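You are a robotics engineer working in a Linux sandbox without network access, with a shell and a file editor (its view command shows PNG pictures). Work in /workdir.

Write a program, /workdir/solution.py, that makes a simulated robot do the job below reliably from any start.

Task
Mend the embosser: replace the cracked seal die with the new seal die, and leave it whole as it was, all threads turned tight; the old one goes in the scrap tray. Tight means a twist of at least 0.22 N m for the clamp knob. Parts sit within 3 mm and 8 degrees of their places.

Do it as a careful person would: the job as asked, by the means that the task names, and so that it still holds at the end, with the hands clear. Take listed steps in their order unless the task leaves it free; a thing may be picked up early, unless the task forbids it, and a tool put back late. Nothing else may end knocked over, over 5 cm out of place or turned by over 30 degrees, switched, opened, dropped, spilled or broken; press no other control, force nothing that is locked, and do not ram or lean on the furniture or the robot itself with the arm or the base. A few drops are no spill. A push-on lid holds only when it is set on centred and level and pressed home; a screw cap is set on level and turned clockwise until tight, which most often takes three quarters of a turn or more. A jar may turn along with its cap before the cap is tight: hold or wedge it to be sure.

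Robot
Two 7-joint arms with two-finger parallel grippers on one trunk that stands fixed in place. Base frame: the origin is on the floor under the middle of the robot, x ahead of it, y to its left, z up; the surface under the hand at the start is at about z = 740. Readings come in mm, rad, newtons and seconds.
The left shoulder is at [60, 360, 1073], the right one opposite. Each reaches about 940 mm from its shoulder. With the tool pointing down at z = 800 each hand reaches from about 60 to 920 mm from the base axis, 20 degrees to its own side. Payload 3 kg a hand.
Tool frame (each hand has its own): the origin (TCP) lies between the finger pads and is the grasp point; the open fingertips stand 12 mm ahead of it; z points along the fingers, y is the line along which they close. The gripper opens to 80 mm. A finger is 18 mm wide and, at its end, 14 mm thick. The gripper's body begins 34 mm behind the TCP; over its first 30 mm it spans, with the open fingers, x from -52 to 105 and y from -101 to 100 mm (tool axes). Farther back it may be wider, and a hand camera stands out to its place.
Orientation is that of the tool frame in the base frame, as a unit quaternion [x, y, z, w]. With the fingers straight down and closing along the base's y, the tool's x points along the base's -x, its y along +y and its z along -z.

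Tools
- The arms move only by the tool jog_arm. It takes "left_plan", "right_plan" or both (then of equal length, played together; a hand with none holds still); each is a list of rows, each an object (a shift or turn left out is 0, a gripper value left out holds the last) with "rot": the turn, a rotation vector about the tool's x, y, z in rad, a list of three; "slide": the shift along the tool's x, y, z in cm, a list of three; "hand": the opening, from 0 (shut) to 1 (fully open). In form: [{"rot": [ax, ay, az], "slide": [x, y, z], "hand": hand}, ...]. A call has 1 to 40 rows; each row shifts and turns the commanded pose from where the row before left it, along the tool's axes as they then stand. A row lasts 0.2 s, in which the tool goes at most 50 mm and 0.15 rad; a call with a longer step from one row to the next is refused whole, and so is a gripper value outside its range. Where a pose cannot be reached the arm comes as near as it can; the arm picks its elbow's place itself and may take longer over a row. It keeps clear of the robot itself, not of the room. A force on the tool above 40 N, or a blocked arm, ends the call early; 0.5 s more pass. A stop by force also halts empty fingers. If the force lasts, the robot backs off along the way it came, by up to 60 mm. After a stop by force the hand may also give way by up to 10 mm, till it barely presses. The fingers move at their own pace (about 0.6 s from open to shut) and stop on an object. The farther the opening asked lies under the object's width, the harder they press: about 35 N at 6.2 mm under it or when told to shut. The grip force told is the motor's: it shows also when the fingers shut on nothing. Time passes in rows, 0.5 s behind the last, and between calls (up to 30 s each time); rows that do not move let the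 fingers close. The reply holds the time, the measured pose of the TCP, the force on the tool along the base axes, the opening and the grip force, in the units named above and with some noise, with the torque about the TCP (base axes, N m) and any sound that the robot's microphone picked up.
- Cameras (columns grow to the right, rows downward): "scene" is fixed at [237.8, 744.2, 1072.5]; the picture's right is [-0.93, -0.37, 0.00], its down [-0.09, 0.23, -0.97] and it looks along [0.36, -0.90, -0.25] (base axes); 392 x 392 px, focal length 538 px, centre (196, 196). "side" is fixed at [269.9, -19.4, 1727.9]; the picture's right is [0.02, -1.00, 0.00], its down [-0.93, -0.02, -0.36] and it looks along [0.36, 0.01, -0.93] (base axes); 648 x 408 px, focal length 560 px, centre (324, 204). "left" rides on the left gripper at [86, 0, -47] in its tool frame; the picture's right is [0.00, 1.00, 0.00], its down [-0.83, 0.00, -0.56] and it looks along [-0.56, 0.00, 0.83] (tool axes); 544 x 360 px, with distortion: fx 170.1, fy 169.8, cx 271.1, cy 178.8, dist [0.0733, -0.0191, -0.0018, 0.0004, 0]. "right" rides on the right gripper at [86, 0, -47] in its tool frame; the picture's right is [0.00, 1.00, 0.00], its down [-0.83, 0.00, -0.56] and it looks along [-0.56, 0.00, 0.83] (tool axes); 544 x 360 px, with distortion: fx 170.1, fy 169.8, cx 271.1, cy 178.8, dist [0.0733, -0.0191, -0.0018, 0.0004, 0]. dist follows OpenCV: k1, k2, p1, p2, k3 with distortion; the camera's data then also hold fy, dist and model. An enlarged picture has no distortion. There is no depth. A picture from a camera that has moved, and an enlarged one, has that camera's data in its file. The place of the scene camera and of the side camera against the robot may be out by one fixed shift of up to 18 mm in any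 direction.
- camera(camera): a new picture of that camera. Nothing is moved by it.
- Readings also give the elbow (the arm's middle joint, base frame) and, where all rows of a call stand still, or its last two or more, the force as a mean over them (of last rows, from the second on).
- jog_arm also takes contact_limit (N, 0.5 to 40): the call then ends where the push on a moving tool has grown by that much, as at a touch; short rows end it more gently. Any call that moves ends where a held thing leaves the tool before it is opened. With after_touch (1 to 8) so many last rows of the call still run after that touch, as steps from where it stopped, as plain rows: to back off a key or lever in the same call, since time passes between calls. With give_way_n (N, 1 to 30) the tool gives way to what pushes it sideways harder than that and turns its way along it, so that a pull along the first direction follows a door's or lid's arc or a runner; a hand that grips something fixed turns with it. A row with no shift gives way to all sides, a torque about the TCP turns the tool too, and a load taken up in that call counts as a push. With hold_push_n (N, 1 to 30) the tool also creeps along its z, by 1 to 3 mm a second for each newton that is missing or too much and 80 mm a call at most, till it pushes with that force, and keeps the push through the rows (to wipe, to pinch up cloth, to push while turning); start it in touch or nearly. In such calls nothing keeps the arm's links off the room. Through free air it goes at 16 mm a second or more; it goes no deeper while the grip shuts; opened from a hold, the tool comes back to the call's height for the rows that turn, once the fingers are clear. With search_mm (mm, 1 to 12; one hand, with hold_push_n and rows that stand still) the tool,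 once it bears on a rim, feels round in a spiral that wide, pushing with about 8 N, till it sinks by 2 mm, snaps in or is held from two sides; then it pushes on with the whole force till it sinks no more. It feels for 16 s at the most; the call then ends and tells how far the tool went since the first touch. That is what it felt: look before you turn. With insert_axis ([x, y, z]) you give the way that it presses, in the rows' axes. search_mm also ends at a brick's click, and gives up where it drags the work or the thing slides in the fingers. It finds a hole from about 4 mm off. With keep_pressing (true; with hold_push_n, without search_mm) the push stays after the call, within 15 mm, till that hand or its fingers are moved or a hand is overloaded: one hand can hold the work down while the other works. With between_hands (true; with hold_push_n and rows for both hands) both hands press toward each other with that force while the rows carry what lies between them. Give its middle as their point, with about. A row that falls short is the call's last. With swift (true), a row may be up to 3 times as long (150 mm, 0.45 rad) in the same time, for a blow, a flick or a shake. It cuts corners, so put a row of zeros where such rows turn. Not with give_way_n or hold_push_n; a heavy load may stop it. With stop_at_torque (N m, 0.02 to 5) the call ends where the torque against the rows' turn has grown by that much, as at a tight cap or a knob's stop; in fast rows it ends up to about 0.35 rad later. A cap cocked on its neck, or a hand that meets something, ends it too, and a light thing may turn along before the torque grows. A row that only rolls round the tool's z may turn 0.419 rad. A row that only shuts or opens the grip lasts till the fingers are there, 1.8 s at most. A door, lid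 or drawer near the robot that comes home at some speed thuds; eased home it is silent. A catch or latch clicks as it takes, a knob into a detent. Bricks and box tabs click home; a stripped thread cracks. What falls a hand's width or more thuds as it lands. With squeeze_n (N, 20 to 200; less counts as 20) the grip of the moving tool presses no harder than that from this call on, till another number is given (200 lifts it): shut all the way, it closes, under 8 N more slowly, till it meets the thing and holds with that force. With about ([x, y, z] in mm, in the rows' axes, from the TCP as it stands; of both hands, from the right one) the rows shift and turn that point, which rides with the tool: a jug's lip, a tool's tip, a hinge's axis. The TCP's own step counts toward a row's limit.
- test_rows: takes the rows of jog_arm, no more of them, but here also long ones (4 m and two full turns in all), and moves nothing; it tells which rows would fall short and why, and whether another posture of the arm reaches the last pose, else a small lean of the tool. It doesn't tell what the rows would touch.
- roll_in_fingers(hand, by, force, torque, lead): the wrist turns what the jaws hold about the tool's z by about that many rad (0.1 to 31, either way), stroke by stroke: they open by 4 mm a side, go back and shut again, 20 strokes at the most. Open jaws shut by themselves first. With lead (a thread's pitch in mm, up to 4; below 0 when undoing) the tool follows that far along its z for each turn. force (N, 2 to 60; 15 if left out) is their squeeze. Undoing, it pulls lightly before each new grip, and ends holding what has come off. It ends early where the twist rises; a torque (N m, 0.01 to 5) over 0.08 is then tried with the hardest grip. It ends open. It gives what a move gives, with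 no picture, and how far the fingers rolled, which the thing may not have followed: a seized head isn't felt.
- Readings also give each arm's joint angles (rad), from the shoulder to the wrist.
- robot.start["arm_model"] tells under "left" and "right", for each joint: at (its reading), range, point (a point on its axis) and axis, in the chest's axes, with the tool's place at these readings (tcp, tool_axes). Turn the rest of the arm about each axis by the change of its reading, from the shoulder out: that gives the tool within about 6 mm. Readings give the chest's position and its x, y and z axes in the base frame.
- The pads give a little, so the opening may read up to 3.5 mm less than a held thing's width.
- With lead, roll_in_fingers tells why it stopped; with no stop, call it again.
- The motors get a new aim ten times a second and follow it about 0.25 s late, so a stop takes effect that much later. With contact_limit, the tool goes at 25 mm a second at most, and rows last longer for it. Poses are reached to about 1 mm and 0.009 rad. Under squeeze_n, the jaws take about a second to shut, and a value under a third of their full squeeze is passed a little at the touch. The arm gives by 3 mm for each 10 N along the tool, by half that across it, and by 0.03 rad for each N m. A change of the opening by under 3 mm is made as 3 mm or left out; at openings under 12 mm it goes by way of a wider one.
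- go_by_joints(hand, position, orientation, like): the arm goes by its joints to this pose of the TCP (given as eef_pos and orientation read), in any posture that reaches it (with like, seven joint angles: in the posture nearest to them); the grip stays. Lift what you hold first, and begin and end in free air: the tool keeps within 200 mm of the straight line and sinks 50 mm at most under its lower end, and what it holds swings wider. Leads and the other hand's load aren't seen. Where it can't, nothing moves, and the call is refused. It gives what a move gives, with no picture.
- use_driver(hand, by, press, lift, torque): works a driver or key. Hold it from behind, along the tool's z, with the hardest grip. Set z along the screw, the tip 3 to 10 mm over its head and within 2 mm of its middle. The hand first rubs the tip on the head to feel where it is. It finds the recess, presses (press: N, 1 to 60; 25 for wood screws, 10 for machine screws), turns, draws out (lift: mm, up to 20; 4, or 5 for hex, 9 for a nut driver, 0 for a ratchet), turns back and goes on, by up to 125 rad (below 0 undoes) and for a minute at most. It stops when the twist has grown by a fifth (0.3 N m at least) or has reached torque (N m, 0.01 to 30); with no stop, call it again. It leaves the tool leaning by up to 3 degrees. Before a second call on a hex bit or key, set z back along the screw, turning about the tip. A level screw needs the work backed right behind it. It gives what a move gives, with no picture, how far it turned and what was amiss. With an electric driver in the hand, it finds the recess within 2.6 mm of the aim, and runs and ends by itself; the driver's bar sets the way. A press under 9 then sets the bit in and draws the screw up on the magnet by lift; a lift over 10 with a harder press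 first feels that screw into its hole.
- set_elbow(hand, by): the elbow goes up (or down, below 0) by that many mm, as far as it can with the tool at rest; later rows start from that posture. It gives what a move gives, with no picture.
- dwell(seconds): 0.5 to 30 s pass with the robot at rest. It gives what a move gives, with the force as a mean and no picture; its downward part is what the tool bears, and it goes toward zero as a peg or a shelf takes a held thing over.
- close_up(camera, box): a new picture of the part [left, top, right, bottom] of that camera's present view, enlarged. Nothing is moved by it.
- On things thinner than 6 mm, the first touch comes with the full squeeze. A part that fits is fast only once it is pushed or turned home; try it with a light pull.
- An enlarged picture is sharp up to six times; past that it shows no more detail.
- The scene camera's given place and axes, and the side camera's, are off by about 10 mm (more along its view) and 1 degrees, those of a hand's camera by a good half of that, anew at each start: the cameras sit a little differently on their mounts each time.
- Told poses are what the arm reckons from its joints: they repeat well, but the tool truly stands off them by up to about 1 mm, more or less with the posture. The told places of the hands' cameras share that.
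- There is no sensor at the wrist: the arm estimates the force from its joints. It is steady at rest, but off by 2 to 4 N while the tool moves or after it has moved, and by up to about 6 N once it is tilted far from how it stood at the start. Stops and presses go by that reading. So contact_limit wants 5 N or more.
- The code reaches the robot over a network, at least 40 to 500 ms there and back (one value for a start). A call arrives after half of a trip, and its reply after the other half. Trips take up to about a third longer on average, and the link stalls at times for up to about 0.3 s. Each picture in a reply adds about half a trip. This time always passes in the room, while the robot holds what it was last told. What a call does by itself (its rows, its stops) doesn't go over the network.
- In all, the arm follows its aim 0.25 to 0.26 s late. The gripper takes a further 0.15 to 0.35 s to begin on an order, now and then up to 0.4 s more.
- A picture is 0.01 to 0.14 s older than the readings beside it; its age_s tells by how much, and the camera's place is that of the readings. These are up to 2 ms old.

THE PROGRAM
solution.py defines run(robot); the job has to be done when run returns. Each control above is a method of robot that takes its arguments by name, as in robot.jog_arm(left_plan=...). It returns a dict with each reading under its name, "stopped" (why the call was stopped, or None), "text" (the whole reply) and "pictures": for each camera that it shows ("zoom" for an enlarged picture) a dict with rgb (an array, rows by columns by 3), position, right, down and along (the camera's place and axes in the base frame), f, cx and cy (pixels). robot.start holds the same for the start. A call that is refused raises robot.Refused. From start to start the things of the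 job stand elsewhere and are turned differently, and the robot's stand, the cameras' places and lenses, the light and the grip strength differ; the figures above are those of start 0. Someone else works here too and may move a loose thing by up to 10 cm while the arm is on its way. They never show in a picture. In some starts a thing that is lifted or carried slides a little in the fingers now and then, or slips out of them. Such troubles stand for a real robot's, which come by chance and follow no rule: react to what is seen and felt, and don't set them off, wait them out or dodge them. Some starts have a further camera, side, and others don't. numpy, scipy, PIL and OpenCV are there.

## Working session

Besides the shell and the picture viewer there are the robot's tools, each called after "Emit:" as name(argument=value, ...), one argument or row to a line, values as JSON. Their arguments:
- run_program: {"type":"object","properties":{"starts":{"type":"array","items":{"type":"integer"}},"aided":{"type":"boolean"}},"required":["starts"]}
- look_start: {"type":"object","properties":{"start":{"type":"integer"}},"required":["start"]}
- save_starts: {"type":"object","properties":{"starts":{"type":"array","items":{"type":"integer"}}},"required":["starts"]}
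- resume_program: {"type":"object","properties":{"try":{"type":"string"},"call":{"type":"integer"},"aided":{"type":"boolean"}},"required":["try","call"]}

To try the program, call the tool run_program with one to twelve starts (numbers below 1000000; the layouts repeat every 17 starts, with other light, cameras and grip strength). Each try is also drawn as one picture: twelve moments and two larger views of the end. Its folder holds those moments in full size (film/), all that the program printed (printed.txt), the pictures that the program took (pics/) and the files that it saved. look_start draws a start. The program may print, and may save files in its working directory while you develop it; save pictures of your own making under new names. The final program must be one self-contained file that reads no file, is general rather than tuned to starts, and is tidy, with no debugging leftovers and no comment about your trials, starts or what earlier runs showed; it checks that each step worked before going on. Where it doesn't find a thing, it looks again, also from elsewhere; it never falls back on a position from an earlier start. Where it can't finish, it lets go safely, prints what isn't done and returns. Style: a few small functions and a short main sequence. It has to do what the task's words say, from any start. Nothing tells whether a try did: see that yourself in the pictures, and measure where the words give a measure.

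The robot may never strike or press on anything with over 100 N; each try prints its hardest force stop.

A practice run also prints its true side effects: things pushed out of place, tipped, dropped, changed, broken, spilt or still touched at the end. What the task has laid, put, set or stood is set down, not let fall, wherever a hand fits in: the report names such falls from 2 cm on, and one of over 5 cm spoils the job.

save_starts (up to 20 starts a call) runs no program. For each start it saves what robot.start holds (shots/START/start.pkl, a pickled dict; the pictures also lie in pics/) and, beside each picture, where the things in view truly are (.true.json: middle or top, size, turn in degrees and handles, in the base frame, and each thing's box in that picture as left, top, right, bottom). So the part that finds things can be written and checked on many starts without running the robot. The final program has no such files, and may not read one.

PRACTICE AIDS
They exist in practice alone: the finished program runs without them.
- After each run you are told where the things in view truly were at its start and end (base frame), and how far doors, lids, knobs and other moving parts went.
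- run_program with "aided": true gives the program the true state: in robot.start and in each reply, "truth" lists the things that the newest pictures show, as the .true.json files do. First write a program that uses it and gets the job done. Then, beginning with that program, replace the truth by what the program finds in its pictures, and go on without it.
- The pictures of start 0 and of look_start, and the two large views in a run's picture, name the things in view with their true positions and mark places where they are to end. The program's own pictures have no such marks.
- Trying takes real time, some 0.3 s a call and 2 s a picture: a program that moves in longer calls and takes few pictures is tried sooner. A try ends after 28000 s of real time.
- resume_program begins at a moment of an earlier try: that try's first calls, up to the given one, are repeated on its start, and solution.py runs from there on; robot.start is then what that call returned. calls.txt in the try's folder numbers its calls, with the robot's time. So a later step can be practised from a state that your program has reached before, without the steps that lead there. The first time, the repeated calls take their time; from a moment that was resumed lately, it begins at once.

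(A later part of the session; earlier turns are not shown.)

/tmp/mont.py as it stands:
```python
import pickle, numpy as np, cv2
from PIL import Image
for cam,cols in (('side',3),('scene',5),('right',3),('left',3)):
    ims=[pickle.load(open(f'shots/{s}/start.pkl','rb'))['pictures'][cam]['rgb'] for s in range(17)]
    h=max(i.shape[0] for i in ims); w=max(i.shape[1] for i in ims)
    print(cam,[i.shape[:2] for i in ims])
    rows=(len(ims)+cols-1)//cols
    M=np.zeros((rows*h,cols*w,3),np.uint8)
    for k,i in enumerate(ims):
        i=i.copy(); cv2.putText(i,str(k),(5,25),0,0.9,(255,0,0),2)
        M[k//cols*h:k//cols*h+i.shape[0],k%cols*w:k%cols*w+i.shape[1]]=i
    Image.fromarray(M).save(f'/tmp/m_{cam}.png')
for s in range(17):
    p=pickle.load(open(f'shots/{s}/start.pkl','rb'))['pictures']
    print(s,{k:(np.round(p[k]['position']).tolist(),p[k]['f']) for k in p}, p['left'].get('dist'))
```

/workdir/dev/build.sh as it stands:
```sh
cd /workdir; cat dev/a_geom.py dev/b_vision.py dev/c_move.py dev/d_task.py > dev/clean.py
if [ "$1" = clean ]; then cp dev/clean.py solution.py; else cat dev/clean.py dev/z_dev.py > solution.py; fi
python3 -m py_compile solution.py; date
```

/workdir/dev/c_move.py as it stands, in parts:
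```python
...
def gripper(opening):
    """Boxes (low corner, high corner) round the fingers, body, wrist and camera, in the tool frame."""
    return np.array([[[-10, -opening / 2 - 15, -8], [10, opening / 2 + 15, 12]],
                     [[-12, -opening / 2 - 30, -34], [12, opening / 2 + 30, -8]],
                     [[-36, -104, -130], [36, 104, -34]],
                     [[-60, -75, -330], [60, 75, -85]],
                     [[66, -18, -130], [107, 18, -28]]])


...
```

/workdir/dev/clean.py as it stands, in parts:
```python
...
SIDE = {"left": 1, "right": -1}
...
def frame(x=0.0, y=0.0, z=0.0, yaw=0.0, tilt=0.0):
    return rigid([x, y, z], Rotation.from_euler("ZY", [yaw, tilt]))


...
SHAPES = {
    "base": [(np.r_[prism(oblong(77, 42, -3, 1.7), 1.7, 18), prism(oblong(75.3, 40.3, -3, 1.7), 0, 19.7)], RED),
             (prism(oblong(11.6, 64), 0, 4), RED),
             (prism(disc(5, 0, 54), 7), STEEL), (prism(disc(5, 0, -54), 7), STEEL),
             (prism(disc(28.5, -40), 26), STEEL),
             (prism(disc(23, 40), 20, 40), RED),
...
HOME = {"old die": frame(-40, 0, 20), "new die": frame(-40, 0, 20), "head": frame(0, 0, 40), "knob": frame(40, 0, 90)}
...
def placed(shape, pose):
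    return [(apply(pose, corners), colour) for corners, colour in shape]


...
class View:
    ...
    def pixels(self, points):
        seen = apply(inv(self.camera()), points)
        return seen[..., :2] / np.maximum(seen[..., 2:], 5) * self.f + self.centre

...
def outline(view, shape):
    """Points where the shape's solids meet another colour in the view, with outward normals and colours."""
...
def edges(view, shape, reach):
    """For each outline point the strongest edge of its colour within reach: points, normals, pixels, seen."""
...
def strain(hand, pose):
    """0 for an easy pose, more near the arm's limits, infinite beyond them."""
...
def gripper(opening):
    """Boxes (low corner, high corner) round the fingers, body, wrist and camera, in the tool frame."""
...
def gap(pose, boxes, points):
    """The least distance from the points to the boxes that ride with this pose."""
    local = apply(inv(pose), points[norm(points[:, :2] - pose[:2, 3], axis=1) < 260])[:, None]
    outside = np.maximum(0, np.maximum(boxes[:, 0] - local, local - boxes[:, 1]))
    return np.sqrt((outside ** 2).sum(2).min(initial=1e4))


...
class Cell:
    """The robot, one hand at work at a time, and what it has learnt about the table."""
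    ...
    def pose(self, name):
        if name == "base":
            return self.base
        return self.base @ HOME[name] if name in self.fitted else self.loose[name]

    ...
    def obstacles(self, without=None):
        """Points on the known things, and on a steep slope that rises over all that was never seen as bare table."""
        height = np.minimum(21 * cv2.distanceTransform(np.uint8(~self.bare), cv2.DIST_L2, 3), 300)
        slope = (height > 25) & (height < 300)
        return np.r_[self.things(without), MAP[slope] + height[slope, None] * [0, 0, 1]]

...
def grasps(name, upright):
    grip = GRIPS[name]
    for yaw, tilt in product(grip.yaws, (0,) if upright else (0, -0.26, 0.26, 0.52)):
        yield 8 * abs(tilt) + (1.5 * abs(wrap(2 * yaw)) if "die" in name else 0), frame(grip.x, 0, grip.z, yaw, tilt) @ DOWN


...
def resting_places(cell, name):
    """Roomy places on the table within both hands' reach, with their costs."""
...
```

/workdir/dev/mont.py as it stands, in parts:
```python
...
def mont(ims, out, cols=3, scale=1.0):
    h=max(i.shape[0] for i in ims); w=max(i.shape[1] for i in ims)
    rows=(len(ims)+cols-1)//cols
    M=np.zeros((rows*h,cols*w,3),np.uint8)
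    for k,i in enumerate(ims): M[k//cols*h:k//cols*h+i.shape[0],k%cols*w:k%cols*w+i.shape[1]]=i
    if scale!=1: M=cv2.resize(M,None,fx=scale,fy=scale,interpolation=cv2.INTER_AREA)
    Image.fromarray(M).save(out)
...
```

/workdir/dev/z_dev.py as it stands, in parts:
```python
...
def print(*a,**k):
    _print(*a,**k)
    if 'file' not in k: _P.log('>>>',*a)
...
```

```bash
cd /workdir; ls dev shots shots/0 shots/0/pics; cat dev/mont.py; cat > dev/t_plan.py <<'E'
import pickle,sys
sys.path.insert(0,'dev')
from clean import *
d=pickle.load(open('runs/013_start0/shots.pkl','rb'))
bare=d['bare']
cv2.imwrite('/tmp/bare.png',cv2.resize(np.uint8(bare[::-1,::-1])*255,None,fx=5,fy=5,interpolation=cv2.INTER_NEAREST))
print(bare.mean())
for i,s in enumerate(d['shots']):
    cv2.imwrite(f'/tmp/s{i}.png',cv2.imdecode(s['rgb'],1)[...,::-1])
E
python3 dev/t_plan.py; python3 dev/mont.py 2 /tmp/s0.png /tmp/s1.png /tmp/bare.png start0/pics/000_scene.png
```

```text
dev:
a_geom.py
b_vision.py
build.sh
c_move.py
clean.py
col.py
d_task.py
dims.py
e1.py
e2.py
e3.py
e4.py
e5.py
e6.py
e7.py
e8.py
feat.py
lib0.py
mont.py
t_survey.py
z_dev.py

shots:
0
1
10
11
12
13
14
15
16
2
3
4
5
6
7
8
9

shots/0:
pics
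start.pkl

shots/0/pics:
000_left.json
000_left.png
000_left.true.json
000_right.json
000_right.png
000_right.true.json
000_scene.json
000_scene.png
000_scene.true.json
000_side.json
000_side.png
000_side.true.json
import sys, numpy as np, cv2
from PIL import Image
def mont(ims, out, cols=3, scale=1.0):
    h=max(i.shape[0] for i in ims); w=max(i.shape[1] for i in ims)
    rows=(len(ims)+cols-1)//cols
    M=np.zeros((rows*h,cols*w,3),np.uint8)
    for k,i in enumerate(ims): M[k//cols*h:k//cols*h+i.shape[0],k%cols*w:k%cols*w+i.shape[1]]=i
    if scale!=1: M=cv2.resize(M,None,fx=scale,fy=scale,interpolation=cv2.INTER_AREA)
    Image.fromarray(M).save(out)
if __name__=='__main__':
    cols=int(sys.argv[1]); ims=[]
    for f in sys.argv[2:]:
        i=np.array(Image.open(f).convert('RGB')); cv2.putText(i,f.split('/')[-1][:-4],(3,14),0,0.5,(255,255,0),1); ims.append(i)
    mont(ims,'/tmp/m.png',cols)
0.6728571428571428
```

View /tmp/m.png

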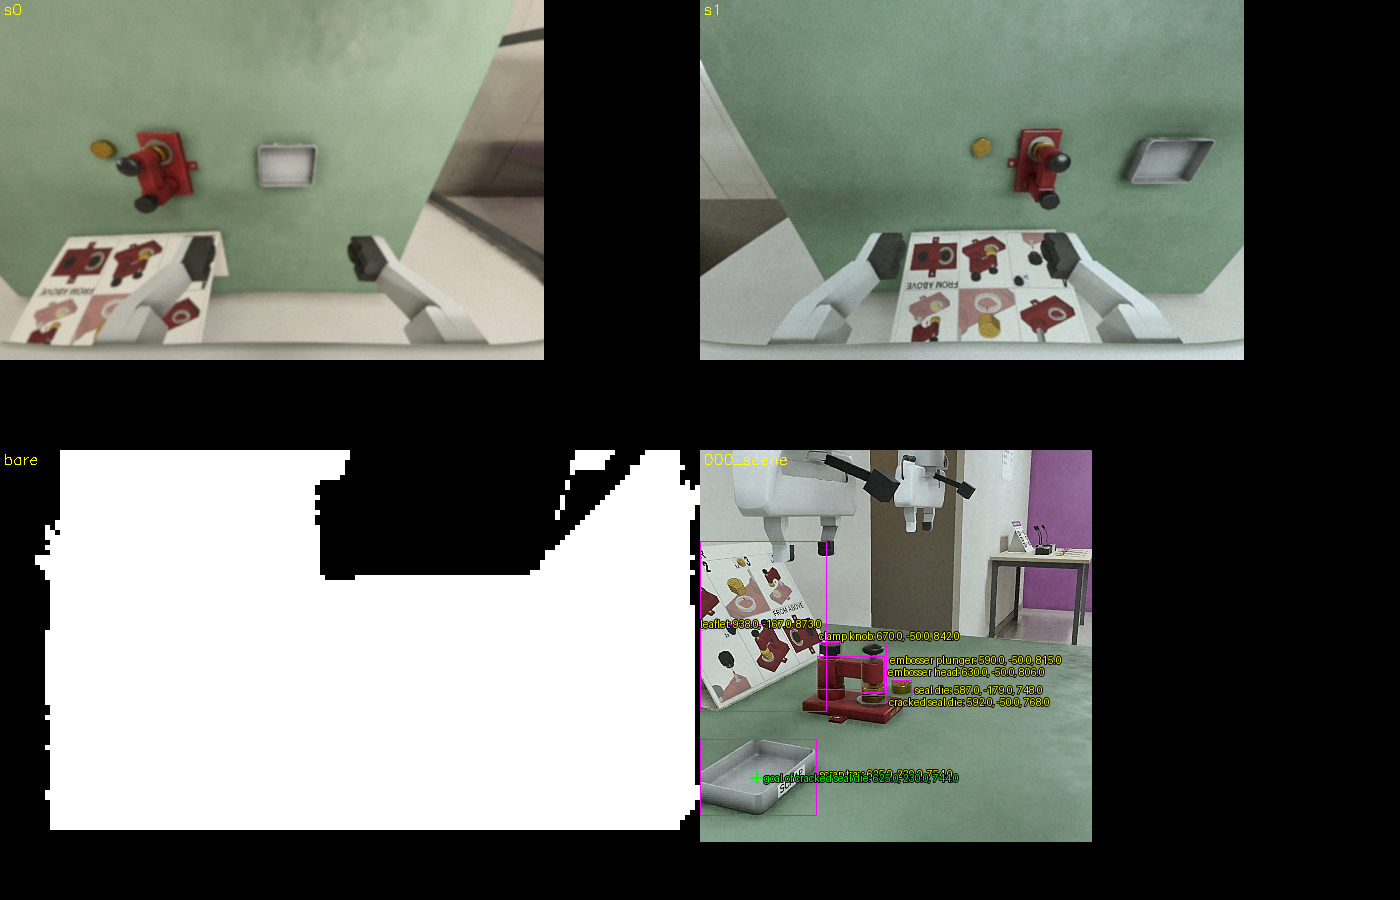

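```bash
cd /workdir; cat > dev/t_plan.py <<'E'
import pickle,sys,time
sys.path.insert(0,'dev')
from clean import *
d=pickle.load(open('runs/013_start0/shots.pkl','rb'))
class R: start=pickle.load(open('shots/0/start.pkl','rb'))
c=Cell(R()); c.bare=d['bare']; s=d['shots'][-1]; c.base=s['base']; c.loose=s['loose']; c.hand='right'
g=resting_places(c,'knob'); print(len(g))
pts=c.obstacles(without='knob')
for cost,gr in grasps('knob',True):
    p=c.pose('knob')@gr
    print(np.round(p[:3,3]),[ (round(strain(h,p),1)) for h in SIDE], gap(p,gripper(46),pts[pts[:,2]>p[2,3]-10]))
E
python3 dev/t_plan.py
```

```text
616
[674. -40. 849.] [0.0, 0.0] 0.0
[674. -40. 849.] [np.float64(1.3), 0.0] 0.0
[674. -40. 849.] [inf, 0.0] 0.0
[674. -40. 849.] [0.0, 0.0] 0.0
[674. -40. 849.] [0.0, 0.0] 0.0
[674. -40. 849.] [0.0, inf] 0.0
[674. -40. 849.] [0.0, np.float64(1.0)] 0.0
[674. -40. 849.] [0.0, 0.0] 0.0
```

```bash
cd /workdir; python3 - <<'E'
p='dev/c_move.py'; s=open(p).read()
s=s.replace('''    return np.array([[[-10, -opening / 2 - 15, -8], [10, opening / 2 + 15, 12]],
                     [[-12, -opening / 2 - 30, -34], [12, opening / 2 + 30, -8]],
''','''    return np.array([[[-10, -opening / 2 - 15, -8], [10, -opening / 2, 12]],
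                     [[-10, opening / 2, -8], [10, opening / 2 + 15, 12]],
                     [[-12, -opening / 2 - 30, -34], [12, opening / 2 + 30, -8]],
''')
open(p,'w').write(s)
E
bash dev/build.sh; python3 dev/t_plan.py
```

```text
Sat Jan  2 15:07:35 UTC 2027
616
[674. -40. 849.] [0.0, 0.0] 13.0
[674. -40. 849.] [np.float64(1.3), 0.0] 11.519991105943692
[674. -40. 849.] [inf, 0.0] 11.290788695887136
[674. -40. 849.] [0.0, 0.0] 13.0
[674. -40. 849.] [0.0, 0.0] 13.0
[674. -40. 849.] [0.0, inf] 11.51999110594365
[674. -40. 849.] [0.0, np.float64(1.0)] 11.29078869588707
[674. -40. 849.] [0.0, 0.0] 13.0
```

Emit:
run_program(
  starts=[0],
  aided=true,
)

```text
start 0: the program ran to its end; ended at 569 s after 279 calls; force stops 1, the hardest at 40 N; side effects: none; picture: runs/014_start0/film.png
truly, at the start (base frame, mm): seal die middle [587.0, -179.0, 748.0], turned 122.0 degrees; embosser head middle [630.0, -50.0, 806.0], turned -90.0 degrees; clamp knob middle [670.0, -50.0, 842.0], turned -90.0 degrees; cracked seal die middle [592.0, -50.0, 768.0], turned -90.0 degrees; scrap tray top [625.0, 230.0, 744.0], turned -90.0 degrees; scrap tray middle [625.0, 230.0, 754.0], turned -90.0 degrees; embosser plunger middle [590.0, -50.0, 815.0], slid to -0.0 (shut 0.0, open 4.0); leaflet middle [938.0, -167.0, 873.0], turned -89.0 degrees
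truly, at the end (base frame, mm): seal die middle [587.0, -179.0, 748.0], turned 122.0 degrees; embosser head middle [470.0, -250.0, 766.0], turned -89.0 degrees; clamp knob middle [500.0, 80.0, 752.0], turned 91.0 degrees; cracked seal die middle [592.0, -50.0, 768.0], turned -90.0 degrees; scrap tray top [625.0, 230.0, 744.0], turned -90.0 degrees; scrap tray middle [625.0, 230.0, 754.0], turned -90.0 degrees; embosser plunger middle [430.0, -251.0, 775.0], slid to -0.0 (shut 0.0, open 4.0)
truly, parts that move: embosser plunger slides from 0 (shut) to 4 (open) mm: -0 at the start, -0 to -0 on the way, -0 at the end
Trying again: the tray could not be measured
Trying again: the tray could not be measured
Trying again: the tray could not be measured
Trying again: the tray could not be measured
Trying again: the tray could not be measured
Trying again: the tray could not be measured
Traceback (most recent call last):
  File "solution.py", line 840, in run
    try: _run(_P)
         ~~~~^^^^
  File "solution.py", line 770, in run
    bring(cell, name, where)
    ~~~~~^^^^^^^^^^^^^^^^^^^
  File "solution.py", line 759, in bring
    raise Failure(f"the {name} could not be brought to the {where}")
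<run_path>.Failure: the old die could not be brought to the tray
```

```bash
cd /workdir; head -170 runs/014_start0/log.txt | cut -c1-230
```

```text
1 jog_ t1 r 1  [599.2, -307.4, 1048.6] yaw -0 F [-0.1, 0.0, 0.1] Mz 0.02 op 80.1 0.1  
2 jog_ t4 r 5  [431.5, -399.3, 1039.5] yaw -0 F [0.9, 1.1, -0.6] Mz 0.06 op 80.1 0.0  
3 jog_ t5 l 1  [559.3, 202.7, 1069.3] yaw -0 F [-0.3, 0.5, -0.8] Mz 0.02 op 80.1 0.0  
4 jog_ t6 l 2  [559.8, 200.1, 1071.0] yaw -0 F [-1.4, 0.9, 0.7] Mz 0.01 op 80.1 0.1  
5 camera left < search run
   spot base True [0.88] base at [636. -39. 740.] ypr [0. 0. 0.] ERR [ 6. 11.  0.] 0.0 tilt 0 0.6s
   spot new die True [0.88] new die at [ 594.4 -163.5  740. ] ypr [-135.    0.    0.] ERR [ 5.3 14.2  0. ] 13.0 tilt 0 0.0s
   spot tray True [0.92] tray at [624.7 236.  740. ] ypr [0. 0. 0.] ERR [-0.3  6.   0. ] 0.0 tilt 0 0.3s
6 jog_ t8 l 1  [559.9, 200.0, 1070.8] yaw -0 F [-1.3, 0.8, 0.8] Mz 0.01 op 80.1 0.0  
7 jog_ t10 l 7  [429.5, 399.5, 1039.8] yaw -0 F [-0.1, 0.3, 1.8] Mz 0.15 op 80.1 0.0  
8 jog_ t11 r 1  [430.4, -399.6, 1070.2] yaw -0 F [2.3, 3.8, -2.5] Mz -0.03 op 80.1 0.1  
9 jog_ t13 r 6  [559.8, -199.7, 1070.4] yaw 0 F [1.2, 1.2, -1.2] Mz 0.08 op 80.1 0.0  
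10 camera right < search run
   route knob table -> table right grasp yaw 158 tilt 0 goal [500.  80. 740.] -0 0.0s
11 jog_ t16 r 9  [661.6, -78.0, 1069.9] yaw -57 F [0.8, -0.6, -1.8] Mz -0.02 op 80.1 0.1  
12 jog_ t18 r 4  [660.6, -78.6, 910.5] yaw -57 F [1.9, 3.0, -1.2] Mz 0.03 op 80.1 0.2  
13 close_up right < calibrate g
14 jog_ t20 r 8  [721.9, -38.8, 908.5] yaw 0 F [1.3, 2.2, -0.3] Mz 0.01 op 80.1 0.0  
15 close_up right < calibrate g
16 jog_ t21 r 1  [721.8, -38.7, 910.4] yaw -0 F [1.8, 1.2, -1.3] Mz -0.03 op 80.1 0.0  
17 jog_ t24 r 11  [644.1, 6.4, 910.8] yaw 81 F [2.0, 1.4, -0.9] Mz 0.04 op 80.1 0.0  
18 close_up right < calibrate g
19 jog_ t27 r 11  [590.4, -27.5, 909.8] yaw 166 F [1.3, 1.4, -2.1] Mz 0.04 op 80.1 0.0  
20 close_up right < calibrate g
   calibrate right [0.35, 0.35, 0.36, 0.7] base at [629.9 -50.3 740. ] ypr [ 0.6 -0.   0. ] ERR [-0.1 -0.3 -0. ] 0.6 tilt 0 [-1.   2.1 -3.5] [ 0.01  0.25 -0.35] 1.6s
   route knob table -> table right grasp yaw 22 tilt 0 goal [500.  80. 740.] 1 0.0s
21 jog_ t30 r 1  [590.5, -27.5, 909.7] yaw 166 F [1.5, 1.3, -2.0] Mz 0.03 op 47.1 0.1  
22 jog_ t34 r 18  [670.0, -50.3, 909.2] yaw 23 F [0.8, 0.8, -0.5] Mz 0.07 op 47.1 0.0  
23 jog_ t35 r 1  [670.2, -50.1, 884.5] yaw 23 F [0.6, 1.2, 0.5] Mz -0.08 op 47.1 0.0  
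24 jog_ t36 r 1  [670.1, -49.5, 870.9] yaw 23 F [1.0, 0.9, 0.4] Mz -0.11 op 47.1 0.0  
25 jog_ t38 r 6 {'contact_limit': 7} [670.1, -49.6, 848.7] yaw 23 F [0.9, 1.6, 1.9] Mz 0.05 op 47.1 0.0  
26 roll t84 r  {'by': -31, 'lead': -1.25, 'force': 60} [670.2, -50.1, 850.4] yaw 63 F [2.8, 2.1, -1.5] Mz -0.02 op 35.2 35.2 on the tool passed its limit at 40 N (the readings are from after the stop) ['fingers rolled: -10.123', '
27 roll t154 r  {'by': -31, 'lead': -1.25, 'force': 60} [669.9, -49.8, 853.4] yaw -116 F [1.7, 0.8, -0.8] Mz 0.04 op 54.1 0.0  ['fingers rolled: -15.708', 'strokes: 6']
28 roll t217 r  {'by': -31, 'lead': -1.25, 'force': 60} [669.8, -49.8, 861.9] yaw -116 F [1.1, 3.2, -2.9] Mz -0.06 op 34.8 35.2 it has come off its thread and is still held ['fingers rolled: -12.566', 'strokes: 5']
29 jog_ t218 r 1  [669.8, -49.8, 861.8] yaw -116 F [1.3, 3.1, -2.8] Mz -0.06 op 34.8 34.8  
30 jog_ t219 r 4  [669.6, -50.1, 881.6] yaw -116 F [3.0, 2.0, -1.3] Mz 0.06 op 34.8 35.3  
31 close_up right < inspect_load g
   load [0.76] EXPECT knob at [669.6 -50.  862.7] ypr [-138.6    0.3   -0.3] ERR [-0.4  0.  -0.3] -0.5 tilt 1 
        FIT knob at [672.1 -48.6 864.4] ypr [-137.8    5.1    0.4] ERR [2.1 1.4 1.4] 0.2 tilt 1
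   route knob table -> table right grasp yaw 23 tilt 0 goal [500.  80. 740.] 1 0.0s
32 jog_ t221 r 1  [670.3, -50.2, 892.2] yaw -116 F [0.4, 1.6, -1.5] Mz -0.03 op 34.8 34.1  
33 jog_ t227 r 28  [499.8, 80.3, 891.8] yaw 23 F [3.6, 0.4, -0.6] Mz -0.11 op 34.8 34.8  
34 jog_ t228 r 5  [499.6, 79.7, 779.2] yaw 23 F [1.8, 1.7, 0.0] Mz -0.04 op 34.8 35.0  
35 close_up right < inspect_load g
   load [0.9] EXPECT knob at [499.7  79.7 760.3] ypr [ 0.8 -0.2  0.1] ERR [0.7 0.7 0.3] -0.2 tilt 0 
        FIT knob at [496.8  79.8 761.1] ypr [ 2.   4.8 -0.5] ERR [-2.2  0.8  1.1] 1.1 tilt 0
36 jog_ t230 r 2  [500.2, 80.3, 764.3] yaw 23 F [1.5, 0.2, 0.6] Mz -0.08 op 34.8 35.4  
37 jog_ t232 r 4 {'contact_limit': 6} [499.8, 80.3, 759.1] yaw 23 F [2.1, 0.9, 0.7] Mz 0.09 op 34.8 34.5 n row 4 (right hand): the force on the tool changed by as much as was asked 
38 jog_ t233 r 1  [499.8, 80.2, 759.1] yaw 23 F [1.8, 0.9, 0.7] Mz 0.1 op 46.6 0.1  
39 jog_ t234 r 5  [499.4, 79.7, 818.7] yaw 23 F [3.0, -0.1, -1.2] Mz 0.03 op 46.6 0.0  
   route head table -> table right grasp yaw -0 tilt 0 goal [ 470. -250.  740.] 1 0.0s
   route head table -> table right grasp yaw -0 tilt 0 goal [ 470. -250.  740.] 1 0.0s
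40 jog_ t236 r 1  [499.3, 80.0, 818.7] yaw 23 F [3.1, -0.1, -1.1] Mz 0.03 op 38.7 0.1  
41 jog_ t237 r 2  [499.5, 79.8, 892.0] yaw 23 F [1.5, 0.7, 0.5] Mz -0.02 op 38.7 0.1  
42 jog_ t238 r 5  [636.3, -50.0, 892.1] yaw 1 F [2.6, 1.9, -1.4] Mz 0.1 op 38.7 0.0  
43 jog_ t239 r 1  [636.2, -49.9, 882.4] yaw 0 F [1.4, 0.3, 0.5] Mz 0.12 op 38.7 0.0  
44 jog_ t241 r 3  [636.0, -50.7, 843.2] yaw 0 F [1.8, 0.9, 1.6] Mz 0.02 op 38.7 0.1  
45 jog_ t242 r 6 {'contact_limit': 7} [636.0, -50.2, 822.0] yaw 1 F [1.9, -0.3, 1.0] Mz 0.09 op 38.7 0.0  
46 jog_ t244 r 1  [636.0, -50.3, 822.2] yaw 1 F [4.4, 1.5, 1.3] Mz 0.05 op 27.9 35.5  
47 jog_ t247 r 13  [636.1, -50.7, 898.6] yaw 1 F [2.5, 1.5, -7.2] Mz -0.08 op 27.9 35.0  
48 close_up right < inspect_load g
   load [0.49] EXPECT head at [630.  -50.7 856.4] ypr [ 0.8 -0.   0. ] ERR [0.  0.3 0.4] -0.2 tilt 1 
        FIT head at [630.6 -51.1 856.8] ypr [-0.  -0.8 -0.2] ERR [ 0.6 -0.1  0.8] -1.0 tilt 1
   route head table -> table right grasp yaw 0 tilt 0 goal [ 470. -250.  740.] 1 0.0s
49 jog_ t248 r 1  [636.2, -50.7, 908.0] yaw 1 F [0.9, 1.4, -7.5] Mz -0.1 op 27.9 34.8  
50 jog_ t252 r 11  [476.0, -249.0, 909.6] yaw 1 F [2.1, 1.8, -5.4] Mz 0.03 op 27.9 34.7  
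51 jog_ t254 r 5  [475.6, -249.9, 802.3] yaw 1 F [3.6, 3.4, -4.9] Mz 0.11 op 27.9 34.8  
52 close_up right < inspect_load g
   load [0.6] EXPECT head at [ 469.5 -249.9  760.1] ypr [ 0.8 -0.   0. ] ERR [0.5 0.1 0.1] -0.2 tilt 1 
        FIT head at [ 470.3 -248.9  761.3] ypr [ 2.3 -1.2 -0.4] ERR [1.3 1.1 1.3] 1.3 tilt 1
53 jog_ t256 r 2  [476.0, -250.1, 787.2] yaw 0 F [0.9, 0.4, -5.0] Mz 0.2 op 27.9 34.8  
54 jog_ t257 r 3 {'contact_limit': 6} [475.7, -249.9, 782.8] yaw 1 F [0.9, 1.4, -4.9] Mz 0.18 op 27.9 34.6 n row 3 (right hand): the force on the tool changed by as much as was asked 
55 jog_ t258 r 1  [475.9, -250.0, 783.1] yaw 1 F [2.0, 1.3, -2.2] Mz 0.15 op 38.9 0.0  
56 jog_ t260 r 5  [475.2, -249.9, 843.0] yaw 1 F [0.0, -0.4, -1.5] Mz 0.06 op 38.9 0.0  
   route old die tray -> tray left grasp yaw -0 tilt 0 goal [625. 236. 744.] -30 0.2s
57 jog_ t262 r 4  [474.3, -249.5, 970.3] yaw 1 F [1.6, 1.4, -2.5] Mz 0.0 op 38.9 0.1  
58 jog_ t264 r 5  [430.5, -399.2, 1039.3] yaw 0 F [1.7, 1.4, -1.1] Mz 0.11 op 38.9 0.1  
59 jog_ t267 l 12  [654.5, -12.0, 1040.4] yaw 57 F [-0.5, 0.3, 1.7] Mz 0.01 op 80.1 0.0  
60 jog_ t268 l 4  [655.4, -12.6, 909.7] yaw 57 F [0.3, -0.9, 0.7] Mz -0.01 op 80.1 0.1  
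61 close_up left < calibrate g
62 jog_ t270 l 4  [704.3, -6.9, 910.8] yaw 30 F [0.1, -0.1, 0.3] Mz 0.01 op 80.1 0.0  
63 close_up left < calibrate g
64 jog_ t274 l 14  [638.6, -96.6, 909.0] yaw -80 F [-0.7, -1.0, -0.1] Mz 0.0 op 80.1 0.1  
65 close_up left < calibrate g
66 jog_ t277 l 11  [584.7, -61.4, 910.2] yaw -166 F [0.8, -1.5, 0.2] Mz 0.05 op 80.1 0.1  
67 close_up left < calibrate g
   calibrate left [0.19, 0.18, 0.18, 0.74] base at [630.5 -50.5 740. ] ypr [0.9 0.  0. ] ERR [ 0.5 -0.5 -0. ] 0.9 tilt 0 [-6.5  0.3 -7.6] [-0.1   0.04 -0.44] 1.5s
68 jog_ t281 l 7  [540.0, 215.6, 909.1] yaw -166 F [0.4, -1.1, -0.9] Mz 0.09 op 80.1 0.2  
69 jog_ t282 l 1  [541.0, 214.5, 877.6] yaw -166 F [0.1, -0.4, 0.7] Mz 0.12 op 80.1 0.0  
70 camera left < locate pick
   spot tray False [0.7]  0.5s
71 jog_ t284 l 5  [541.2, 213.1, 1070.9] yaw -166 F [1.0, -1.1, 0.4] Mz -0.01 op 80.1 0.1  
72 jog_ t289 l 22  [560.8, 200.0, 1070.1] yaw 1 F [0.8, -1.1, -0.2] Mz -0.01 op 80.1 0.1  
73 camera left < search locate
   spot tray True [0.96] tray at [627.  230.3 740. ] ypr [0. 0. 0.] ERR [2.  0.3 0. ] 0.0 tilt 0 0.2s
74 jog_ t290 l 1  [560.7, 200.5, 1069.9] yaw 0 F [1.1, -0.7, -0.5] Mz -0.01 op 80.1 0.0  
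75 jog_ t293 l 7  [430.7, 399.9, 1039.3] yaw -0 F [0.8, 0.3, -0.3] Mz 0.09 op 80.1 0.0  
76 jog_ t295 r 1  [429.9, -399.2, 1069.6] yaw -0 F [3.3, 2.8, -0.4] Mz -0.05 op 38.9 0.0  
77 jog_ t298 r 6  [559.8, -201.5, 1070.8] yaw -0 F [3.0, 1.6, -0.2] Mz 0.02 op 38.9 0.1  
78 camera right < search locate
79 jog_ t299 r 1  [560.3, -200.0, 1070.9] yaw -0 F [1.7, 1.1, -0.1] Mz 0.04 op 38.9 0.1  
80 jog_ t301 r 7  [430.0, -400.7, 1039.6] yaw 0 F [1.7, 2.8, -2.6] Mz 0.03 op 38.9 0.1  
81 jog_ t305 l 9  [712.4, 230.7, 1038.5] yaw -0 F [-0.3, -1.9, 0.3] Mz 0.06 op 80.1 0.0  
82 jog_ t306 l 5  [713.3, 230.7, 878.1] yaw -0 F [1.6, 0.0, -0.5] Mz 0.06 op 80.1 0.1  
83 camera left < locate pick
   spot tray True [0.76] tray at [648.5 228.5 740. ] ypr [0. 0. 0.] ERR [23.5 -1.5  0. ] 0.0 tilt 0 0.3s
84 close_up left < measure g
   measure False [0.13, 0.27, 0.13] tray at [648.5 228.5 740. ] ypr [0. 0. 0.] ERR [23.5 -1.5  0. ] 0.0 tilt 0 0.2s
85 jog_ t308 l 1  [734.2, 227.5, 877.6] yaw -0 F [-0.5, -1.6, -0.4] Mz 0.1 op 80.1 0.1  
86 camera left < locate pick
   spot tray False [0.66]  0.3s
87 jog_ t311 l 5  [734.0, 229.2, 1070.2] yaw -0 F [0.7, -0.5, 0.2] Mz -0.04 op 80.1 0.1  
88 jog_ t312 l 5  [560.1, 200.3, 1070.5] yaw -0 F [1.7, -1.3, 1.0] Mz -0.03 op 80.1 0.1  
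89 camera left < search locate
   spot tray True [0.95] tray at [624.4 230.3 740. ] ypr [0. 0. 0.] ERR [-0.6  0.3  0. ] 0.0 tilt 0 0.3s
90 jog_ t314 l 1  [559.7, 200.1, 1070.1] yaw -0 F [1.4, -1.6, 0.8] Mz 0.06 op 80.1 0.1  
91 jog_ t316 l 7  [430.2, 398.8, 1040.0] yaw -0 F [-0.3, -1.6, 0.2] Mz 0.02 op 80.1 0.0  
92 jog_ t317 r 1  [430.4, -401.0, 1070.3] yaw 0 F [1.4, 2.0, -1.6] Mz 0.0 op 38.9 0.0  
93 jog_ t320 r 6  [560.1, -200.8, 1069.5] yaw -0 F [1.7, 2.0, 1.6] Mz -0.05 op 38.9 0.1  
94 camera right < search locate
95 jog_ t322 r 1  [560.5, -199.6, 1068.2] yaw -0 F [0.9, 2.2, 0.2] Mz 0.0 op 38.9 0.0  
96 jog_ t324 r 7  [429.4, -400.2, 1039.9] yaw -0 F [2.5, 1.9, 0.5] Mz -0.05 op 38.9 0.0  
97 jog_ t326 l 9  [710.8, 231.3, 1040.9] yaw 0 F [0.3, 0.0, 1.9] Mz -0.01 op 80.1 0.1  
98 jog_ t328 l 5  [711.5, 229.8, 877.3] yaw 0 F [0.8, -1.3, 0.4] Mz 0.07 op 80.1 0.0  
99 camera left < locate pick
   spot tray True [0.77] tray at [646.6 227.9 740. ] ypr [0. 0. 0.] ERR [21.6 -2.1  0. ] 0.0 tilt 0 0.3s
100 close_up left < measure g
   measure False [0.14, 0.22, 0.13] tray at [646.6 227.9 740. ] ypr [0. 0. 0.] ERR [21.6 -2.1  0. ] 0.0 tilt 0 0.2s
>>> Trying again: the tray could not be measured
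101 jog_ t330 l 1  [711.6, 230.0, 877.6] yaw 0 F [0.8, -1.2, 0.4] Mz 0.08 op 80.1 0.0  
102 jog_ t331 l 3  [711.5, 230.0, 917.1] yaw 0 F [-0.7, 0.4, -0.6] Mz -0.11 op 80.1 0.2  
   route old die tray -> tray left grasp yaw -0 tilt 0 goal [647. 228. 744.] -30 0.1s
103 jog_ t332 l 1  [732.1, 228.1, 916.7] yaw 0 F [-0.3, 0.1, -0.1] Mz 0.12 op 80.1 0.2  
104 jog_ t333 l 1  [732.5, 227.7, 878.8] yaw 0 F [0.6, -0.4, 0.3] Mz 0.07 op 80.1 0.0  
105 camera left < locate pick
   spot tray False [0.66]  0.3s
106 jog_ t336 l 5  [733.1, 228.9, 1069.7] yaw 0 F [1.0, -0.5, 1.4] Mz 0.09 op 80.1 0.1  
107 jog_ t338 l 5  [560.9, 199.4, 1070.7] yaw 0 F [0.3, -1.2, 0.1] Mz 0.05 op 80.1 0.2  
108 camera left < search locate
   spot tray True [0.95] tray at [624.5 231.  740. ] ypr [0. 0. 0.] ERR [-0.5  1.   0. ] 0.0 tilt 0 0.3s
109 jog_ t339 l 1  [561.0, 199.3, 1070.7] yaw 0 F [0.3, -1.0, 0.2] Mz 0.11 op 80.1 0.2  
110 jog_ t341 l 7  [429.6, 400.2, 1040.3] yaw 0 F [-0.3, -1.4, 0.5] Mz 0.0 op 80.1 0.0  
111 jog_ t342 r 1  [429.7, -399.2, 1070.8] yaw -0 F [1.5, 2.0, -1.5] Mz 0.01 op 38.9 0.1  
112 jog_ t344 r 6  [560.0, -200.3, 1069.7] yaw -0 F [0.6, 0.7, -1.5] Mz -0.2 op 38.9 0.0  
113 camera right < search locate
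114 jog_ t345 r 1  [559.9, -200.1, 1069.3] yaw -0 F [1.5, 1.8, -0.7] Mz -0.07 op 38.9 0.1  
115 jog_ t347 r 7  [429.4, -400.4, 1039.9] yaw -0 F [1.5, 1.1, -0.6] Mz -0.02 op 38.9 0.0  
116 jog_ t350 l 9  [710.4, 230.1, 1040.8] yaw -0 F [-1.8, 0.2, 0.6] Mz 0.13 op 80.1 0.0  
117 jog_ t351 l 5  [710.0, 230.5, 878.2] yaw -0 F [0.7, -0.4, 0.3] Mz 0.13 op 80.1 0.1  
118 camera left < locate pick
   spot tray True [0.79] tray at [643.7 229.4 740. ] ypr [0. 0. 0.] ERR [18.7 -0.6  0. ] 0.0 tilt 0 0.3s
119 close_up left < measure g
   measure False [0.15, 0.29, 0.16] tray at [643.7 229.4 740. ] ypr [0. 0. 0.] ERR [18.7 -0.6  0. ] 0.0 tilt 0 0.3s
120 jog_ t353 l 1  [729.8, 230.5, 877.3] yaw 0 F [0.4, -0.4, 0.6] Mz -0.12 op 80.1 0.0  
121 camera left < locate pick
   spot tray False [0.67]  0.3s
122 jog_ t355 l 5  [728.6, 229.9, 1070.2] yaw 0 F [-0.2, -0.4, -0.5] Mz 0.15 op 80.1 0.1  
123 jog_ t357 l 5  [560.0, 200.1, 1069.5] yaw -0 F [1.5, 0.0, -0.7] Mz 0.1 op 80.1 0.1  
124 camera left < search locate
   spot tray True [0.95] tray at [624.4 230.4 740. ] ypr [0. 0. 0.] ERR [-0.6  0.4  0. ] 0.0 tilt 0 0.3s
125 jog_ t359 l 1  [560.4, 200.4, 1069.6] yaw -0 F [1.6, 0.2, -0.6] Mz 0.14 op 80.1 0.0  
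126 jog_ t361 l 7  [430.3, 399.8, 1040.2] yaw -0 F [-0.1, -0.7, 1.1] Mz 0.05 op 80.1 0.0  
127 jog_ t362 r 1  [430.5, -400.6, 1071.3] yaw -0 F [3.0, 0.2, -1.8] Mz -0.25 op 38.9 0.0  
128 jog_ t364 r 6  [559.6, -201.0, 1070.1] yaw 0 F [-0.2, 1.9, -0.6] Mz 0.08 op 38.9 0.1  
129 camera right < search locate
130 jog_ t366 r 1  [559.2, -199.9, 1069.8] yaw 0 F [1.0, 1.8, 0.3] Mz 0.09 op 38.9 0.2  
131 jog_ t368 r 7  [429.8, -399.1, 1039.9] yaw -0 F [2.7, 2.1, -0.4] Mz -0.15 op 38.9 0.1  
132 jog_ t371 l 9  [709.7, 230.6, 1039.9] yaw -0 F [0.8, -0.7, 0.4] Mz 0.11 op 80.1 0.1  
133 jog_ t374 l 5  [709.7, 230.6, 878.4] yaw -0 F [0.5, -0.7, 0.4] Mz 0.05 op 80.1 0.1  
134 camera left < locate pick
```

```bash
cd /workdir; grep -E '^26 ' runs/014_start0/log.txt; grep -h roll runs/0*/calls.txt | cut -c1-250 | sort -u | head -20; cat > dev/ld.py <<'E'
import pickle,sys,time,glob
sys.path.insert(0,'/workdir/dev')
from clean import *
from mont import mont
TN={'base':'embosser head','head':'embosser head','knob':'clamp knob','old die':'cracked seal die','new die':'seal die','tray':'scrap tray'}
def load(run):
    f=glob.glob(f'/workdir/runs/{int(run):03d}_*/shots.pkl')[0]
    d=pickle.load(open(f,'rb'))
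    for s in d['shots']: s['rgb']=cv2.imdecode(s['rgb'],1); s['base0']=d['base0']; s['run']=int(run)
    return {s['n']:s for s in d['shots']},d
def true(s,name):
    t=s['truth'].get(TN[name])
    if name=='base': t=s['base0']
    if t is None: return None
    p=frame(*t['centre'],np.radians(t['yaw']+90))
    return p@frame(-2.5 if 'die' in name else 0,0,{'base':-66,'head':-26,'knob':-12,'tray':-14}.get(name,-8))
def undist(s):
    rgb=s['rgb']; f=s['f']
    if 'dist' in s:
        lens = np.array([[f, 0, s["cx"]], [0, s["fy"], s["cy"]], [0, 0, 1]]); plain = np.array([[f, 0, s["cx"]], [0, f, s["cy"]], [0, 0, 1]])
        rgb=cv2.remap(rgb,*cv2.initUndistortRectifyMap(lens,np.array(s["dist"],float),None,plain,rgb.shape[1::-1],cv2.CV_32FC1),cv2.INTER_LINEAR)
    return rgb.copy()
def overlay(s,v,shape,reach=None,k=1):
    im=cv2.resize(undist(s),None,fx=k,fy=k,interpolation=cv2.INTER_CUBIC)
    pts,nm,_=outline(v,shape)
    for p in v.pixels(pts): cv2.circle(im,tuple(np.int32(np.round(((p+.5)*k-.5)*16))),16,(0,255,255),-1,shift=4)
    if reach:
        _,_,px,seen=edges(v,shape,reach)
        for p in px[seen]: cv2.circle(im,tuple(np.int32(np.round(((p+.5)*k-.5)*16))),16,(255,0,255),-1,shift=4)
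    cv2.putText(im,f"{s['run']}:{s['n']}",(3,14),0,0.5,(255,255,0),1)
    return im
def assembly(fitted): return SHAPES["base"] + [solid for name in sorted(fitted) for solid in placed(SHAPES[name], HOME[name])]
if __name__=='__main__':
    S,_=load(sys.argv[1]); ims=[]
    for n in sys.argv[2:]:
        i=S[int(n)]['rgb'].copy(); cv2.putText(i,n,(3,14),0,0.5,(255,255,0),1); ims.append(i)
    mont(ims,'/tmp/m.png',3)
E
python3 dev/ld.py 14 13 15 18 20 31 35 48 52 61 63 65 67 70 83 84
```

```text
26 roll t84 r  {'by': -31, 'lead': -1.25, 'force': 60} [670.2, -50.1, 850.4] yaw 63 F [2.8, 2.1, -1.5] Mz -0.02 op 35.2 35.2 on the tool passed its limit at 40 N (the readings are from after the stop) ['fingers rolled: -10.123', 'strokes: 4']
143 444.9 s roll_in_fingers
145 511.9 s roll_in_fingers
147 537.4 s roll_in_fingers
15 89.1 s roll_in_fingers
18 155.6 s roll_in_fingers
20 203.3 s roll_in_fingers
26 83.5 s roll_in_fingers
27 153.6 s roll_in_fingers
28 217.1 s roll_in_fingers
```

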